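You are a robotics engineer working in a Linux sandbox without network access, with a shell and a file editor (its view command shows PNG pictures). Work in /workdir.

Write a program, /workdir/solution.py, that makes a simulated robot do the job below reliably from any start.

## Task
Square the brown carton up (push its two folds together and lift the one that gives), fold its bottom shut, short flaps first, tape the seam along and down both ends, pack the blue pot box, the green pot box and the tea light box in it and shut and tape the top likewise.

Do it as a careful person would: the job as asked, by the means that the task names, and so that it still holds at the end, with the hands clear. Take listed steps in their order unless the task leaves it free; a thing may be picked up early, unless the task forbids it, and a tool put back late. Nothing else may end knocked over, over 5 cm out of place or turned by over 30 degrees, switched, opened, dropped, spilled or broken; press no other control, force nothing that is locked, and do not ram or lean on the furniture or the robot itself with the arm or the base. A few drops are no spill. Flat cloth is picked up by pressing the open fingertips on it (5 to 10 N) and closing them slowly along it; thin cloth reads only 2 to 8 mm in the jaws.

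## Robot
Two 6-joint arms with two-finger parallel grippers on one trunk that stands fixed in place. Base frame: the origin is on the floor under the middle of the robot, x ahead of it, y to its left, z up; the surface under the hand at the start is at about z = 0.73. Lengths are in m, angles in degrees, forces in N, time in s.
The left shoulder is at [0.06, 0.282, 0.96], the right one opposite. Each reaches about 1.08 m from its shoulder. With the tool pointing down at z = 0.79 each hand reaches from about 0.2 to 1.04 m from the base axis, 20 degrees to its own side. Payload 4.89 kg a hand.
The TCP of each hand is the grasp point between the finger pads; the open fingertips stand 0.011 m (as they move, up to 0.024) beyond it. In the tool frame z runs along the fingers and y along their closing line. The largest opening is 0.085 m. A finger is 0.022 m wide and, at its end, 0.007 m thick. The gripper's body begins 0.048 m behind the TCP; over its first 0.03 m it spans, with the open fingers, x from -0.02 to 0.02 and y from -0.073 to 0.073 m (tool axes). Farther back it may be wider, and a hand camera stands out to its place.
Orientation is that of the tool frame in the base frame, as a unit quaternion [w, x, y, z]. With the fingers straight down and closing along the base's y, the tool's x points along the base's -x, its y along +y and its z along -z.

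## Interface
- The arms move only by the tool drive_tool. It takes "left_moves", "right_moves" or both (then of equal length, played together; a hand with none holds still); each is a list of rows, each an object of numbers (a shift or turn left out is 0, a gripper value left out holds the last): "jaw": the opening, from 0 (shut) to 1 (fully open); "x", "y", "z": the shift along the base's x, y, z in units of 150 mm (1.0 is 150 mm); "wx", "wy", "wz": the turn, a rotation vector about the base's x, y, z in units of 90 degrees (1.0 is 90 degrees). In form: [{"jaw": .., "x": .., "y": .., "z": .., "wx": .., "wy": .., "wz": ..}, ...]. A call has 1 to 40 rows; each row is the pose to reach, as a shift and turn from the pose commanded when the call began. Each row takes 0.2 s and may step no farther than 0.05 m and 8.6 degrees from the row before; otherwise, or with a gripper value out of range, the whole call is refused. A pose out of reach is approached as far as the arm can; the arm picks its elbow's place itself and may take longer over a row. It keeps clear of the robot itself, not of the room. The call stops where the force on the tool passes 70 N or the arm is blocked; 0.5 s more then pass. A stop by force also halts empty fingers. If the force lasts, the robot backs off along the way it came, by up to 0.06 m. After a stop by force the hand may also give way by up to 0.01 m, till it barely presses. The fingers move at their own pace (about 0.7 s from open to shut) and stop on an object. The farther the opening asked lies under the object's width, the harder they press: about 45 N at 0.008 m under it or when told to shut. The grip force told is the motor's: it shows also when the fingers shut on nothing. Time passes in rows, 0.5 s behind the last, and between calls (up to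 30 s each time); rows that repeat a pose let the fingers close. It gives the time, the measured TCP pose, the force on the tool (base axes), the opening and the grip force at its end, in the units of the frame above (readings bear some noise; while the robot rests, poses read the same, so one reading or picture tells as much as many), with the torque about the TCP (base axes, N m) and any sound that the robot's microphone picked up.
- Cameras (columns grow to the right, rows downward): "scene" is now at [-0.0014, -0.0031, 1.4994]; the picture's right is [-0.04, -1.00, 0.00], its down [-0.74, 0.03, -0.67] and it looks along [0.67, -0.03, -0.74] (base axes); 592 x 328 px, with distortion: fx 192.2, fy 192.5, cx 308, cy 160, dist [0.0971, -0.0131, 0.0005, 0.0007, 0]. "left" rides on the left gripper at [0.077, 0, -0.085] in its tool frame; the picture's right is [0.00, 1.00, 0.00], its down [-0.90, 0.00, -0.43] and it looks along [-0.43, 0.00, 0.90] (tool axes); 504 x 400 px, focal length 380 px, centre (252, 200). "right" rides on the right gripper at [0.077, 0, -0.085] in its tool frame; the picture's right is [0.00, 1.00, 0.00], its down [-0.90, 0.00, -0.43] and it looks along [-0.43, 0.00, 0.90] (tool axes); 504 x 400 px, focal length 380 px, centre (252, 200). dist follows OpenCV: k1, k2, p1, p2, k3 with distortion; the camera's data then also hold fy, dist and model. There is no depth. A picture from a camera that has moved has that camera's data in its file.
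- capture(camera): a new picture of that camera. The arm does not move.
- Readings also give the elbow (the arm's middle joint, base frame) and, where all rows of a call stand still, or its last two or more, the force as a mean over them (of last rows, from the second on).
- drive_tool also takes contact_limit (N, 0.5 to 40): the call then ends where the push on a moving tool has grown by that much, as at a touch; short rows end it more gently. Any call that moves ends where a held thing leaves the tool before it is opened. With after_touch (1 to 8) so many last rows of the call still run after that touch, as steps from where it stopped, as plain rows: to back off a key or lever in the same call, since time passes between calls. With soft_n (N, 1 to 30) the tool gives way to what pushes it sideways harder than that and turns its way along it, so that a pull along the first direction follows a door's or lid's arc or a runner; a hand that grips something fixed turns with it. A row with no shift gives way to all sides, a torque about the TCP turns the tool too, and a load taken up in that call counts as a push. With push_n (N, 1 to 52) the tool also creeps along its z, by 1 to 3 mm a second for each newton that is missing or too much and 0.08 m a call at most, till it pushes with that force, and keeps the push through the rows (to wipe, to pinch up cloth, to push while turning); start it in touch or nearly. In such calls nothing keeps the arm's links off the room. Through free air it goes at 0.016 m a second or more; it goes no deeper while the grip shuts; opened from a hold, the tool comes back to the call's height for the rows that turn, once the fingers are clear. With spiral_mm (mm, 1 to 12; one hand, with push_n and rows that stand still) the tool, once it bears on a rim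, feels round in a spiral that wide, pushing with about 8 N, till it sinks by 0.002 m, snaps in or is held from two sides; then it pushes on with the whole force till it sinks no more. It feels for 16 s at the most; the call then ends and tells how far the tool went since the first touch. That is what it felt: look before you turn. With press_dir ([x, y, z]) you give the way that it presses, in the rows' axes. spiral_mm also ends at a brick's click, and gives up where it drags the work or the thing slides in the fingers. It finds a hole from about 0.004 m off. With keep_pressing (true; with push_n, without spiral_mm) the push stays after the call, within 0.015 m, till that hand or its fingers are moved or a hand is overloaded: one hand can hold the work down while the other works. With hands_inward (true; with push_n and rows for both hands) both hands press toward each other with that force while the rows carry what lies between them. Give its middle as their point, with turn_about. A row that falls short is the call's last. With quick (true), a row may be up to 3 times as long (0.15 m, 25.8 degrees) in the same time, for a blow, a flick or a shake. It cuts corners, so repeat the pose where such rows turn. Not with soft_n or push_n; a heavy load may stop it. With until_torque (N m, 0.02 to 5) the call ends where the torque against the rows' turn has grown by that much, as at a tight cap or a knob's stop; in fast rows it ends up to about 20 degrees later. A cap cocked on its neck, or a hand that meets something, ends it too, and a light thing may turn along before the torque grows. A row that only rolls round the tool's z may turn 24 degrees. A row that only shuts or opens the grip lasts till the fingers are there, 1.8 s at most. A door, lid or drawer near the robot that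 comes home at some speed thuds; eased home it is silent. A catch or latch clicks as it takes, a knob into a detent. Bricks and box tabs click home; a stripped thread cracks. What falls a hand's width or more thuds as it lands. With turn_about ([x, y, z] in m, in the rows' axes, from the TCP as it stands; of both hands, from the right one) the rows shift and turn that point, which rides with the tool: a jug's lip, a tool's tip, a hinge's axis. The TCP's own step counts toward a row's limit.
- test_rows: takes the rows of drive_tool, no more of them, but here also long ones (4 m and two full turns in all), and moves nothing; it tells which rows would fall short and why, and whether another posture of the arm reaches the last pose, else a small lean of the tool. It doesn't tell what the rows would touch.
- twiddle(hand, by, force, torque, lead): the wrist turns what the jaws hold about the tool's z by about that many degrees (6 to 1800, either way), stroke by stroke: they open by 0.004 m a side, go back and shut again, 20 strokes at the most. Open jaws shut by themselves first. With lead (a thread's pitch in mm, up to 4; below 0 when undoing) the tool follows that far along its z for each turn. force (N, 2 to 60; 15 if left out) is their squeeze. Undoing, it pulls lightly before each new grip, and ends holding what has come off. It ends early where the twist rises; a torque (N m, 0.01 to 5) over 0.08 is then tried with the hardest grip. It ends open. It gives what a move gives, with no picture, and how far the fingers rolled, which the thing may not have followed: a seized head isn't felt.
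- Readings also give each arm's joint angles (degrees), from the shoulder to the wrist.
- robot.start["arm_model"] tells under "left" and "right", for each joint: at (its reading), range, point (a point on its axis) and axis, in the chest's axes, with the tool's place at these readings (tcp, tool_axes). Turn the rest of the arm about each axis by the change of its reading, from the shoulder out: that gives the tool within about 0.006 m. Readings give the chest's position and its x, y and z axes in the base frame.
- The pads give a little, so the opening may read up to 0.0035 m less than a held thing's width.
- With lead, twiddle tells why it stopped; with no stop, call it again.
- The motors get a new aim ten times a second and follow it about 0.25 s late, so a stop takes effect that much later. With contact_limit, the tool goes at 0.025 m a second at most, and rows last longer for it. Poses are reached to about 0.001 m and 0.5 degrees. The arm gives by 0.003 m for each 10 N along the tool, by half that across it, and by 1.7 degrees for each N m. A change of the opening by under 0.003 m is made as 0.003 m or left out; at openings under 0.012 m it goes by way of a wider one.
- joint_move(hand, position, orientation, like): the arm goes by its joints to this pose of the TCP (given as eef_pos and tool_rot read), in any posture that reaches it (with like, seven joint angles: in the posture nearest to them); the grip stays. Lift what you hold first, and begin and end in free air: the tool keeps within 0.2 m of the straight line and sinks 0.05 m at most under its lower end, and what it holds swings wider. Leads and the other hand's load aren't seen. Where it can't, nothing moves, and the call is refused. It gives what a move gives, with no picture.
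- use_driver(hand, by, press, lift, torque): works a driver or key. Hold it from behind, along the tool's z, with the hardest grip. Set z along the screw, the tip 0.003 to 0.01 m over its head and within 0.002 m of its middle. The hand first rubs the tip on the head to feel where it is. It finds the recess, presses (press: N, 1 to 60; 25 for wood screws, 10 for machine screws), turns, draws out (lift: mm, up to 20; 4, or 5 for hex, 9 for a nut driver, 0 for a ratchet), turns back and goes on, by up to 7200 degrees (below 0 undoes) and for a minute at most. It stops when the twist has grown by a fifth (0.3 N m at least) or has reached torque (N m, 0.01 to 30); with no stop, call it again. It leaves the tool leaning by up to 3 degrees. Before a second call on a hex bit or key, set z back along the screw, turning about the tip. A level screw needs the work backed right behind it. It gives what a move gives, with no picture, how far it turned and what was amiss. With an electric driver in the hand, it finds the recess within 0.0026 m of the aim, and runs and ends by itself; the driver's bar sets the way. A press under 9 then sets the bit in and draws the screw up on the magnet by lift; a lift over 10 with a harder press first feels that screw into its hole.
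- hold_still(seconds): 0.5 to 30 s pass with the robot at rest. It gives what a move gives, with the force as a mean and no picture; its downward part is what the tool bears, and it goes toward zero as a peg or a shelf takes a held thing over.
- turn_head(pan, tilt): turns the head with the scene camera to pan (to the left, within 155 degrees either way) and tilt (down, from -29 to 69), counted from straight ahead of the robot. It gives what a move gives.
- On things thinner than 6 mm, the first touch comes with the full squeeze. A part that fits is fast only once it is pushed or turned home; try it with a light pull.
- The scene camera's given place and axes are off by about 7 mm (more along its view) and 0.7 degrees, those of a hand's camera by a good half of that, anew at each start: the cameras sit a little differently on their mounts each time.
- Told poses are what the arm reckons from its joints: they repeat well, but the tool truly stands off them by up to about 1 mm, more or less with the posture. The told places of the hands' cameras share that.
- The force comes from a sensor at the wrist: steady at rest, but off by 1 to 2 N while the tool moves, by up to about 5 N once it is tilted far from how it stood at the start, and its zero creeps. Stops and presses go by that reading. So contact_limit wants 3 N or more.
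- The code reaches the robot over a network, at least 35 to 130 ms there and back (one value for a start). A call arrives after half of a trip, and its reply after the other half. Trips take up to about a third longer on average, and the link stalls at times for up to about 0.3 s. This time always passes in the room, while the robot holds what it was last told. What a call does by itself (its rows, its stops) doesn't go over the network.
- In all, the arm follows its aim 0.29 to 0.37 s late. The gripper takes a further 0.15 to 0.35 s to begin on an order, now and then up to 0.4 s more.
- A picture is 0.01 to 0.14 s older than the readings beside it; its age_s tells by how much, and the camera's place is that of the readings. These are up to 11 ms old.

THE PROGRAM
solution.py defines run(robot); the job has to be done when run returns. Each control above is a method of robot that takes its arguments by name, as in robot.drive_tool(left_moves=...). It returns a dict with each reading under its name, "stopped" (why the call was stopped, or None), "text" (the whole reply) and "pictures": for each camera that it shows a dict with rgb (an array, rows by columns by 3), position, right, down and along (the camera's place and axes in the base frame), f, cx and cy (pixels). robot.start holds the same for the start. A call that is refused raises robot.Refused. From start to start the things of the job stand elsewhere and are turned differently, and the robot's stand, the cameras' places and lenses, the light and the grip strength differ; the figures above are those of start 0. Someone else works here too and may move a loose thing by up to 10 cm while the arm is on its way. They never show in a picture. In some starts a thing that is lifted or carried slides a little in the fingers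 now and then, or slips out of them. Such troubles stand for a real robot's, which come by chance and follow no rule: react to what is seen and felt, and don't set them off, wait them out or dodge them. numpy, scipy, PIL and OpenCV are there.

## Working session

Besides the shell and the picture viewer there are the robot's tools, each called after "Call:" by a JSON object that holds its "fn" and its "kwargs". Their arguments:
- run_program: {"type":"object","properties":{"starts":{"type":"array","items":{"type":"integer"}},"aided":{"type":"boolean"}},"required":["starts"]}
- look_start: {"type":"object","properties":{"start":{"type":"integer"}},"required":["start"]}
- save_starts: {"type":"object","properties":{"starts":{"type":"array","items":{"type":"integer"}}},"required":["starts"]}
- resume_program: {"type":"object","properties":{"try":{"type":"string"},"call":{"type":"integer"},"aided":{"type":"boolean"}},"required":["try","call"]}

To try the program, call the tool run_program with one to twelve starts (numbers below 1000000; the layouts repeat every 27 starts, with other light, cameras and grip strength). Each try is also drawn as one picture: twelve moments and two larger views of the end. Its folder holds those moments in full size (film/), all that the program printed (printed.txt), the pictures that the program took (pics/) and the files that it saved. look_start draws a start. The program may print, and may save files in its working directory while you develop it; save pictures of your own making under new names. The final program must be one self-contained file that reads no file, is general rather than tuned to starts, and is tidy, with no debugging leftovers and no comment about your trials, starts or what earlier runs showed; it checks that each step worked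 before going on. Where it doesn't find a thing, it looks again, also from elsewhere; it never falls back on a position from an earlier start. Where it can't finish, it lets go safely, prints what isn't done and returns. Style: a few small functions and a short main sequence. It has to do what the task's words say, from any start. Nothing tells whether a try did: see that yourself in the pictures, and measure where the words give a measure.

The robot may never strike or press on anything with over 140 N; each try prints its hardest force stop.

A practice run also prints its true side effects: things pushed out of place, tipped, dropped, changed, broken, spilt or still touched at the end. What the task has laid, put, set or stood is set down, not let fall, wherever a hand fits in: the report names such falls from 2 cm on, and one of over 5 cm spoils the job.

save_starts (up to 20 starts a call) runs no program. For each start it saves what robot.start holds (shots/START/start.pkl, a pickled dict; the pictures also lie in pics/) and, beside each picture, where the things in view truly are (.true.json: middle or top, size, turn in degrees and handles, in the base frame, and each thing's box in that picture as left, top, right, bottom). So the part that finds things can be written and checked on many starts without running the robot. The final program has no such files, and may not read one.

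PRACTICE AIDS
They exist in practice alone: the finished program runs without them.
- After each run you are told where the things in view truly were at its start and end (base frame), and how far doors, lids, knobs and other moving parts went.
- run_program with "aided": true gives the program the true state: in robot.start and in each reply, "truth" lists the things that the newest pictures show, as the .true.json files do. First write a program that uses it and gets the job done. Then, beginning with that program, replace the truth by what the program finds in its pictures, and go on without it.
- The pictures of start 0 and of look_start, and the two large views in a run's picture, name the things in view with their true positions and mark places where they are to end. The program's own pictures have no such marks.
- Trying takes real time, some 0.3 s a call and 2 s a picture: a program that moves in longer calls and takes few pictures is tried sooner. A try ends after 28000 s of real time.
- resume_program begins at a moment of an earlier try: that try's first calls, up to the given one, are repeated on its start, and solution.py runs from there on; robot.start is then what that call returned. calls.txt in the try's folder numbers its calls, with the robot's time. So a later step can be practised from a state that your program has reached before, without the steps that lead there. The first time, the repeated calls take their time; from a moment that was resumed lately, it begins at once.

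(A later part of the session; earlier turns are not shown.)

```bash
cd /workdir && cat src/e_steps.py
```

```text
# ---------------------------------------------------------------- the steps

HOLDING_DOWN = np.zeros((0, 4))  # the load of a hand that is busy but carries nothing


class Job:
    def __init__(self, robot):
        self.robot, self.arms = robot, Arms(robot)
        self.eyes = Eyes(robot, self.arms)
        self.bench = None
        self.spot = self.opening = self.yaw = None  # where to work, how to open the carton, how to hold its seam
        self.homes = {}                             # name: where a thing was taken from, until it is put down
        self.rechecked = None                       # the thing that was just found in its place after all
        self.seam_held = None                       # where along the seam the right hand holds the flaps down
        self.clamped = False                        # whether the carton hangs between the two hands

    # ---- getting about and looking

    def stand(self):
        return angles({h: self.arms.measured(h) for h in HANDS})

    def travel(self, station, opening=None):
        """Bring the hands there through free air."""
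        for _ in range(3):
            self.arms.aim.update({h: self.arms.measured(h) for h in station})
            stop = self.arms.swing(route(self.bench, self.stand(), angles(station)), opening)
            if not stop or all(apart(self.arms.aim[h], T) < 0.02 and norm(rotvec(self.arms.aim[h], T)) < 6 for h, T in station.items()):
                return
        raise Trouble(stop)

    def rest(self, hands=HANDS):
        self.travel({h: pose((0.45, 0.45 * SIDE[h], 1.05)) @ pointing(-Z, -X) for h in hands})

    def locate(self, name, guess, reach=FAR):
        """Find a thing from above; where it does not show, look from elsewhere and from farther off."""
        self.bench.note(name, guess)
        for attempt in range(5):
            distance = (0.42 if 'flat' in name else 0.32) + 0.04 * attempt
            view = choose_view(self.bench, self.stand(), guess[:3, 3], distance, 3 * attempt)
            self.travel(view, OPEN)
            found = self.eyes.find(name, guess, view, reach * (1 + attempt / 2), self.bench)
            if found is not None:
                return self.bench.note(name, level(found, found[2, 3]))
        raise Trouble('the %s is not to be seen' % name)

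    def confirm(self, name, frame, hands):
        """See from where the hands are that a thing is in its place, and just where. A second look from above counts for more."""
        seen = self.eyes.find(name, frame, hands, NEAR, self.bench)
        certain, self.rechecked = self.rechecked == name, None
        if seen is not None and apart(level(seen, 0), level(frame, 0)) < 0.018:
            return self.bench.note(name, seen)
        if certain:
            return frame
        raise Astray(name, frame)

    def approach(self, station, opening):
        """Go to station(carton), and make sure of the carton from there."""
        self.travel(station(self.bench.carton), opening)
        return self.confirm(self.bench.shape, self.bench.carton, HANDS)

    def persist(self, step, *args):
        """Do a step; if a thing goes astray, find it and begin the step anew."""
        for _ in range(5):
            try:
                return step(*args)
            except Astray as lost:
                self.bench.loads = {h: balls for h, balls in self.bench.loads.items() if not len(balls)}
                if apart(self.locate(lost.name, lost.near), lost.near) < 0.006:
                    self.rechecked = lost.name
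        return step(*args)

    def survey(self):
        """Find the board with the head, then the things on it with the hands."""
        self.bench = self.eyes.glance()
        for pan, tilt in ((15, 45), (-20, 45), (40, 50), (0, 35)):
            if self.bench is None:
                self.robot.turn_head(pan=pan, tilt=tilt)
                self.bench = self.eyes.glance()
        if self.bench is None:
            raise Trouble('the board is not to be seen')
        for x, y, distance in ((0.2, -0.04, 0.55), (0.3, 0.03, 0.45), (0.1, 0.03, 0.45), (0.25, -0.1, 0.5)):
            for hand in HANDS:
                point = apply(self.bench.board, (x * SIDE[hand], y, 0))
                self.travel(choose_view(self.bench, self.stand(), point, distance, among=[hand]), OPEN)
            missing = self.eyes.survey(self.bench)
            if not missing:
                return
        raise Trouble('not to be seen: ' + ', '.join(missing))

    # ---- taking and putting down

    def pinch(self, name, hand):
        """Close on the gun's handle with all force, or lightly on a box, which may lie on its side; tells whether it is held."""
        for width, squeeze in [(0.022, 0.022)] if name == GUN else [(width, 0.004) for width in BOXES[name][1:]]:
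            self.arms.set_fingers(hand, width - squeeze)
            if self.arms.gripping(hand):
                return abs(self.arms.width(hand) - width) < 0.007
        return False

    def take(self, name, hand, frame, grip, lift=LIFT):
        arms, bench, opening = self.arms, self.bench, 0.046 if name == GUN else BOXES[name][1] + 0.024

        def station(frame, back):
            return {hand: frame @ grip @ shift(z=-back)}
        self.travel(station(frame, lift), opening)
        seen = self.confirm(name, frame, [hand])
        askew = seen[2, 2] < cosd(8) and least_room(bench, [station(seen, 0), station(seen, lift)]) > 0.005
        frame = seen if askew else level(seen, seen[2, 3])
        if arms.slide([station(frame, lift - 0.015), station(frame, 0)], limit=8) or not self.pinch(name, hand):
            arms.set_fingers(hand, opening)
            arms.glide([station(frame, lift)])
            raise Astray(name, frame)
        del bench.lying[name]
        self.homes.setdefault(name, level(frame, frame[2, 3]))
        arms.held[hand] = name, grip
        arms.glide([raised(station(frame, 0), lift) if name == GUN else station(frame, lift)])
        self.grip(hand)

    def grip(self, hand):
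        """See how the thing sits in the fingers."""
        name, grip = self.arms.held[hand]
        seen = self.eyes.held(name, hand, grip)
        grip = grip if seen is None else seen
        self.arms.held[hand], self.bench.loads[hand] = (name, grip), load_balls(name, grip)
        return grip

    def put_down(self, hand, place, over=LIFT):
        arms, (name, grip) = self.arms, self.arms.held[hand]

        def station(z):
            return {hand: shift(z=z) @ place @ grip}
        self.travel(station(over))
        for last_try in (False, False, True):
            grip = self.grip(hand)
            if not arms.slide([station(over), station(0.016)], limit=6):
                z = arms.feel(station, [0.016, *np.arange(0.008, -0.02, -0.002)], {hand: Z}, 4 if name == GUN else 2.5)
                break
            z = arms.aim[hand][2, 3] - station(0)[hand][2, 3]
            if last_try and (name == GUN or z < 0.03):
                break
            arms.glide([station(over)])
        else:
            raise Trouble('something is in the place of the %s' % name)
        del arms.held[hand], self.bench.loads[hand]
        self.bench.note(name, place)
        arms.glide([station(z)] * 5, arms.width(hand) + (0.028 if name == GUN else 0.008))
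        arms.glide([station(z + 0.03)], step=0.01)
        arms.glide([station(max(over, z + 0.05))], step=0.025)
        if self.eyes.find(name, place, [hand], NEAR, self.bench) is None and apart(self.locate(name, place), place) > NEAR:
            raise Astray(name, place)
        del self.homes[name]

    def carry(self, name, places, leans=(0, 25, -25, 50, -50), lift=LIFT, over=LIFT):
        (hand, grip, box, place), _ = choose_grip(self.bench, name, places, leans, lift, over)
        self.rest([h for h in HANDS if h != hand])
        self.take(name, hand, box, grip, lift)
        self.put_down(hand, place, over)

    # ---- squaring up

    def flat(self):
        return facing(self.bench.carton, self.bench.board[:3, 0])

    def drag(self, flat, place):
        """Slide the flat carton along under the fingertips."""
        def station(frame, z, hand, yaw):
            return {hand: frame @ shift(z=0.022 + z) @ turn(Z, yaw) @ pointing(-Z, X)}
        way, _ = best(list(itertools.product(HANDS, range(0, 360, 90))),
                      lambda way: least_room(self.bench, [station(T, z, *way) for T in (flat, place) for z in (0, 0.06)]))
        self.travel(station(flat, 0.06, *way), OPEN)
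        z = self.arms.feel(lambda z: station(flat, z, *way), np.arange(0.012, -0.015, -0.003), {way[0]: Z}, 10)
        self.arms.glide([station(place, z, *way), station(place, 0.06, *way)], step=0.01)
        self.locate('flat carton', place @ inv(flat) @ self.bench.carton)

    def make_room(self):
        """Choose where to open the carton and where to work on it, and clear both places."""
        bench = self.bench
        gives = np.sign(self.locate('flat carton', bench.carton)[:3, 0] @ bench.board[:3, 0])
        place, self.opening = choose_opening(bench, self.flat(), gives)
        self.spot = choose_spot(bench, self.opening)
        areas = opening_area(self.flat()) + opening_area(place)
        for name in in_the_way(bench, areas, self.spot):
            self.persist(self.carry, name, free_places(bench, name, areas, self.spot))
        if apart(place, self.flat()) > 0:
            self.drag(self.flat(), place)

    def reach_folds(self):
        """Set the fingertips on the board, beside the two folds."""
        arms, hands, lying = self.arms, self.opening.hands, self.opening.lying
        self.approach(lambda _: hands(lying(self.flat(), 0, 0.07), 0, -0.012), 0)
        beside = hands(lying(self.flat(), 0), 0, -0.012)
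        arms.glide([raised(beside, 0.045)])
        if arms.slide([beside], limit=8):
            arms.glide([raised(beside, 0.07)])
            raise Astray('flat carton', self.bench.carton)
        arms.glide([raised(beside, -0.0055)] * 3)
        self.opening.lower = {h: beside[h][2, 3] - arms.measured(h)[2, 3] - 0.0004 for h in HANDS}

    def open_wide(self):
        """Push the folds together and lift the one that gives, as far as they go; gives the squeeze that holds the carton."""
        arms, flat = self.arms, self.flat()
        outward = {h: s * flat[:3, 0] for h, s in SIDE.items()}

        def station(angle, squeeze):
            return self.opening.hands(self.opening.lying(flat, angle, np.interp(angle, [20, 35, 70, 90], [0, -0.002, -0.003, 0])), angle, squeeze)
        for newtons in (32, 45):
            firm = arms.feel(lambda d: station(0, d), [-0.012, *np.arange(-0.002, 0.026, 0.003)], outward, newtons)
            arms.glide([station(a, np.interp(a, [12, 32], [firm, 0.003])) for a in range(2, 33, 2)])
            if np.mean([arms.force(h) @ outward[h] for h in HANDS]) < 16:
                arms.glide([station(a, np.interp(a, [32, 60], [0.003, 0])) for a in np.arange(35, 131, 2.5)], step=0.03)
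                return arms.feel(lambda d: station(FOLD_STOP, d), np.arange(-0.002, 0.024, 0.002), outward, 13)
            arms.glide([station(a, 0.003) for a in range(28, -1, -4)])
        raise Trouble('the fold does not give')

    def square_up(self):
        """Open the carton well past square, as it springs back, and stand it on end."""
        self.make_room()
        self.reach_folds()
        arms, hands, standing, firm = self.arms, self.opening.hands, self.opening.standing, self.open_wide()
        self.clamped, wide = True, self.opening.lying(self.flat(), FOLD_STOP, 0.062)
        arms.glide([hands(between(wide, standing(self.spot, 0.14), t), FOLD_STOP, firm) for t in np.linspace(0, 1, 16)], step=0.025)
        [self.robot.capture(camera=h) for h in (*HANDS, 'scene')]  # DEV
        up = arms.feel(lambda z: hands(standing(self.spot, z), FOLD_STOP, firm), np.arange(0.015, -0.02, -0.003), dict.fromkeys(HANDS, Z), 1.5)
        self.clamped, down = False, standing(self.spot, up)
        arms.glide([hands(down, a) for a in range(FOLD_STOP, 45, -5)] + [hands(down, 50, -0.01)])
        self.locate('open carton', self.spot @ shift(z=UPENDED))

    # ---- flaps

    def fold_short_flaps(self):
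        """Bend both in as far as they go, so that they stay shut when they spring back."""
        arms = self.arms
        carton = self.approach(lambda c: raised(on_short_flaps(c, 0, 0.025), 0.05), 0)
        arms.glide([on_short_flaps(carton, 0, 0.025)] + [on_short_flaps(carton, a) for a in range(0, 162, 7)], limit=20)
        end = arms.feel(lambda a: on_short_flaps(carton, a), np.arange(165, 198, 4), {h: -s * carton[:3, 0] for h, s in SIDE.items()}, 3)
        arms.glide([on_short_flaps(carton, a) for a in np.linspace(end, 70, 10)] + [raised(on_short_flaps(carton, 70), 0.08)], step=0.025)
        self.bench.note(self.bench.shape.replace('open', 'half-shut'), carton)

    def press_seam(self, along, newtons):
        carton = self.bench.carton
        self.arms.feel(lambda gap: on_seam(carton, along, self.yaw, gap), [0.006, *np.arange(-0.002, -0.025, -0.003)], {'right': Z}, newtons)
        self.bench.loads['right'], self.seam_held = HOLDING_DOWN, along

    def let_go_of_seam(self):
        if self.seam_held is not None:
            off = raised(on_seam(self.bench.carton, self.seam_held, self.yaw), 0.045)
            del self.bench.loads['right']
            self.seam_held = None
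            self.arms.glide([off, {'right': pose(-0.11 * self.bench.carton[:3, 1] + 0.03 * Z) @ off['right']}], step=0.025)

    def hold_seam(self, along):
        if self.seam_held != along:
            self.let_go_of_seam()
            self.travel(raised(on_seam(self.bench.carton, along, self.yaw), 0.04))
            self.press_seam(along, 14)

    def fold_long_flaps(self):
        """Fold both; the left hand keeps one down while the right hand turns, and then holds both."""
        arms, first = self.arms, -50 if 'spread' in self.bench.shape else 0
        carton = self.approach(lambda c: on_long_flaps(c, first, 0.035), 0)
        self.yaw, _ = holding_yaw(self.bench, carton)
        arms.glide([on_long_flaps(carton, a) for a in range(first, 91, 10)], limit=20)
        self.bench.note('half-shut carton', carton)
        arms.feel(lambda down: only('left', on_long_flaps(carton, 90, down=down)), np.arange(0, 0.025, 0.003), {'left': Z}, 4)
        arms.glide([only('right', on_long_flaps(carton, a, out)) for a, out in ((70, 0), (50, 0), (30, 0), (10, 0.035))], step=0.025)
        self.travel(on_second_flap(carton, -20, self.yaw, 0.035), OPEN)
        arms.glide([on_second_flap(carton, a, self.yaw) for a in range(10, 81, 10)]
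                   + [on_second_flap(carton, 90, self.yaw, 0.004, 0.05), on_seam(carton, 0.05, self.yaw, 0.006)], limit=20)
        self.press_seam(0.05, 11)
        arms.glide([only('left', raised(on_long_flaps(carton, a, out), z)) for a, out, z in ((90, 0, 0.02), (60, 0.04, 0.03))], step=0.025)
        self.locate('shut carton', carton, NEAR)

    def spread_long_flaps(self):
        """Bend the long flaps outward, out of the way of the hand that packs."""
        carton = self.approach(lambda c: raised(in_long_flaps(c, 0, 0.016), 0.05), 0)
        self.arms.glide([in_long_flaps(carton, 0, 0.016)] + [in_long_flaps(carton, a) for a in range(-10, -101, -10)], limit=15)
        self.arms.glide([in_long_flaps(carton, a) for a in range(-90, -19, 10)] + [raised(in_long_flaps(carton, -20), 0.06)], step=0.025)
        self.bench.note('open carton spread', carton)

    # ---- tape

    def roller_at(self, along, up, pitch):
        return rolling(self.bench.carton, along, up, pitch, self.arms.held['left'][1])

    def roll(self, *places):
        self.arms.glide([self.roller_at(*place) for place in (*places, places[-1])], step=0.008, deg=4)

    def roll_on_top(self, up, *places):
        """Roll along the seam, aiming a little under where the roller finds it."""
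        for along, pitch in places:
            self.roll((along, up, pitch))
            gun = inv(self.bench.carton) @ self.arms.measured('left') @ inv(self.arms.held['left'][1])
            up = apply(gun, ROLLER)[2] - np.interp(pitch, [70, 120], [0.0055, 0.0035])
        return up

    def start_tape(self):
        """Roll up the right end and onto the seam; gives the roller's height there."""
        arms = self.arms
        for _ in range(3):
            self.travel(self.roller_at(-0.15, -0.03, 70))
            self.grip('left')
            arms.sounds.clear()
            near = arms.feel(lambda s: self.roller_at(s, -DOWN_THE_END, 70), [-0.135, *np.arange(-0.122, -0.09, 0.003)],
                             {'left': -self.bench.carton[:3, 0]}, 6)
            self.roll((near, 0.019, 70))
            up = arms.feel(lambda up: self.roller_at(near + 0.008, up, 70), np.arange(0.019, -0.004, -0.002), {'left': Z}, 6)
            up = self.roll_on_top(up, (-0.07, 70), (-0.04, 70))
            if 'rip' in arms.sounds:
                return up
            self.roll((-0.04, 0.05, 70))
        raise Trouble('no tape comes off the roll')

    def end_tape(self, up):
        """Roll over the edge and down the left end, and tilt the blade onto the tape."""
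        self.roll((0.095, up + 0.001, 125), (0.105, up + 0.001, 130), (0.115, up - 0.002, 135), (0.122, up - 0.008, 140))
        far = self.arms.feel(lambda s: self.roller_at(s, up - 0.018, 145), np.arange(0.124, 0.095, -0.002),
                             {'left': self.bench.carton[:3, 0]}, 5.5)
        self.roll((far, -DOWN_THE_END, 145))
        for pitch in range(141, 104, -4):
            self.roll((far, -DOWN_THE_END, pitch))
            if self.arms.sounds[-1] == 'snap':
                self.bench.shape = 'taped carton'
                return self.roll((far + 0.04, -DOWN_THE_END, pitch), (far + 0.05, 0, pitch))
        raise Trouble('the blade does not cut the tape')

    def draw_gun(self, here, home):
        """Draw the gun back along the board by its handle, with the hand as steep as there is room for."""
        arms, way = self.arms, [between(here, home, t) for t in np.linspace(0, 1, 6)]
        grip, _ = best([gun_grip(lean) @ turn(Z, roll) for roll in (0, 180) for lean in (20, 5, -10)],
                       lambda grip: gun_room(self.bench, self.stand(), grip, way))
        self.travel({'left': here @ grip @ shift(z=-LIFT)}, 0.046)
        if not arms.slide([{'left': here @ grip}], limit=8):
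            arms.set_fingers('left', 0)
            arms.slide([{'left': shift(z=0.012) @ T @ grip} for T in way] + [{'left': home @ grip}], limit=15)
            arms.set_fingers('left', 0.05)
        self.bench.note(GUN, level(arms.aim['left'] @ inv(grip), BOARD_TOP))
        arms.glide([{'left': arms.aim['left'] @ shift(z=-LIFT)}])
        self.locate(GUN, self.bench.lying[GUN])

    def take_gun(self):
        """If it has slipped out before, it may lie where there is no room for the usual grip."""
        for _ in range(3):
            if GUN in self.homes and gun_room(self.bench, self.stand(), GUN_GRIP, [self.bench.lying[GUN]]) < 0.005:
                self.draw_gun(self.bench.lying[GUN], self.homes[GUN])
        self.take(GUN, 'left', self.bench.lying[GUN], GUN_GRIP)

    def tape(self):
        """The right hand holds the seam shut ahead of the roller, and then behind it."""
        bench = self.bench
        self.take_gun()
        if bench.shape != 'taped carton':
            self.hold_seam(0.05)
            up = self.start_tape()
            self.let_go_of_seam()
            up = self.roll_on_top(up, (-0.01, 73), (0.02, 82), (0.045, 93), (0.065, 106), (0.085, 120))
            self.hold_seam(-0.045)
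            self.end_tape(up)
        self.let_go_of_seam()
        self.put_down('left', self.homes[GUN])
        bench.note('shut carton', self.locate('taped carton', bench.carton))

    # ---- turning over, packing, leaving

    def tip(self, spot, tilt, was, start, end):
        """Take the carton by its ends, at its middle, and tip it by a quarter turn."""
        arms, outward = self.arms, {h: s * spot[:3, 0] for h, s in SIDE.items()}
        arms.glide([on_ends(spot @ shift(z=start), t, -0.03) for t in np.linspace(was, tilt, 12)], step=0.03)
        firm = arms.feel(lambda d: on_ends(spot @ shift(z=start), tilt, d), [-0.012, *np.arange(-0.002, 0.014, 0.002)], outward, 14)
        self.clamped = True
        arms.glide([on_ends(spot @ shift(z=0.125), tilt + t, firm) for t in np.linspace(0, 90, 14)], step=0.02)
        z = arms.feel(lambda z: on_ends(spot @ shift(z=z), tilt + 90, firm), end + np.arange(0.012, -0.015, -0.003),
                      dict.fromkeys(HANDS, Z), 2)
        self.clamped = False
        arms.glide([on_ends(spot @ shift(z=z), tilt + 90, -0.03)])

    def turn_over(self):
        standing, lying = UPENDED / 2, (WIDTH + 2 * CARD) / 2
        tilt, _ = tipping_tilt(self.bench, level(self.bench.carton, BOARD_TOP))
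        spot = level(self.approach(lambda c: on_ends(c @ shift(z=-standing), tilt + 45, -0.04), 0.043), BOARD_TOP)
        self.tip(spot, tilt, tilt + 45, standing, lying)
        self.tip(spot, tilt, tilt + 90, lying, standing)
        self.arms.glide([on_ends(spot @ shift(z=standing), tilt + t, -0.04) for t in (90, 75, 60, 45)], step=0.03)
        self.locate('open carton', spot @ shift(z=UPRIGHT))

    def pack(self, name):
        """A box that the upright hand cannot get at is first moved to a free place, unless it has fallen into the carton."""
        bench = self.bench
        carton = self.locate(bench.shape, bench.carton)
        slots, inside = box_slots(carton, name), gap_between(bench.lying[name], (0, 0), carton, (LENGTH, WIDTH)) < 0
        over = carton[2, 3] + FLAP + 0.02 - slots[0][2, 3]
        straight_in = name, slots, [0], over if inside else LIFT, over
        if choose_grip(bench, *straight_in)[1] < 0.006:
            if inside:
                return
            self.carry(name, free_places(bench, name, [], carton))
        self.carry(*straight_in)

    def let_go(self):
        """Set down whatever is held, and take the hands away."""
        arms = self.arms
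        if self.clamped:
            arms.slide([raised(arms.aim, -0.2)], limit=5)
        for hand in HANDS:
            arms.slide([{hand: shift(z=0.03) @ arms.aim[hand] @ shift(z=-0.03)}], limit=20)
        for hand, (name, _) in list(arms.held.items()):
            self.put_down(hand, self.homes[name])
        self.rest()


def run(robot):
    job = Job(robot)
    shut = [('fold the short flaps', job.fold_short_flaps), ('fold the long flaps', job.fold_long_flaps), ('tape the seam', job.tape)]
    steps = [('find the things', job.survey), ('square the carton up', job.square_up),
             *((what + ' of the bottom', step) for what, step in shut),
             ('turn the carton over', job.turn_over), ('spread the long flaps', job.spread_long_flaps),
             *(('pack the ' + name, job.pack, name) for name in BOXES),
             *((what + ' of the top', step) for what, step in shut), ('take the hands away', job.rest)]
    try:
        while steps:
            job.persist(*steps[0][1:])
            steps.pop(0)
    except (Trouble, robot.Refused) as trouble:
        print('Stopped: %s. Not done: %s.' % (trouble, ', '.join(step[0] for step in steps)))
        with contextlib.suppress(Trouble, robot.Refused):
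            if job.bench:
                job.let_go()
```

```bash
cd /workdir && grep -n "DEV\|INJECT\|truth\|open(\|pickle" solution.py; cp solution.py old/solution_058.py
```

```text
(no output)
```

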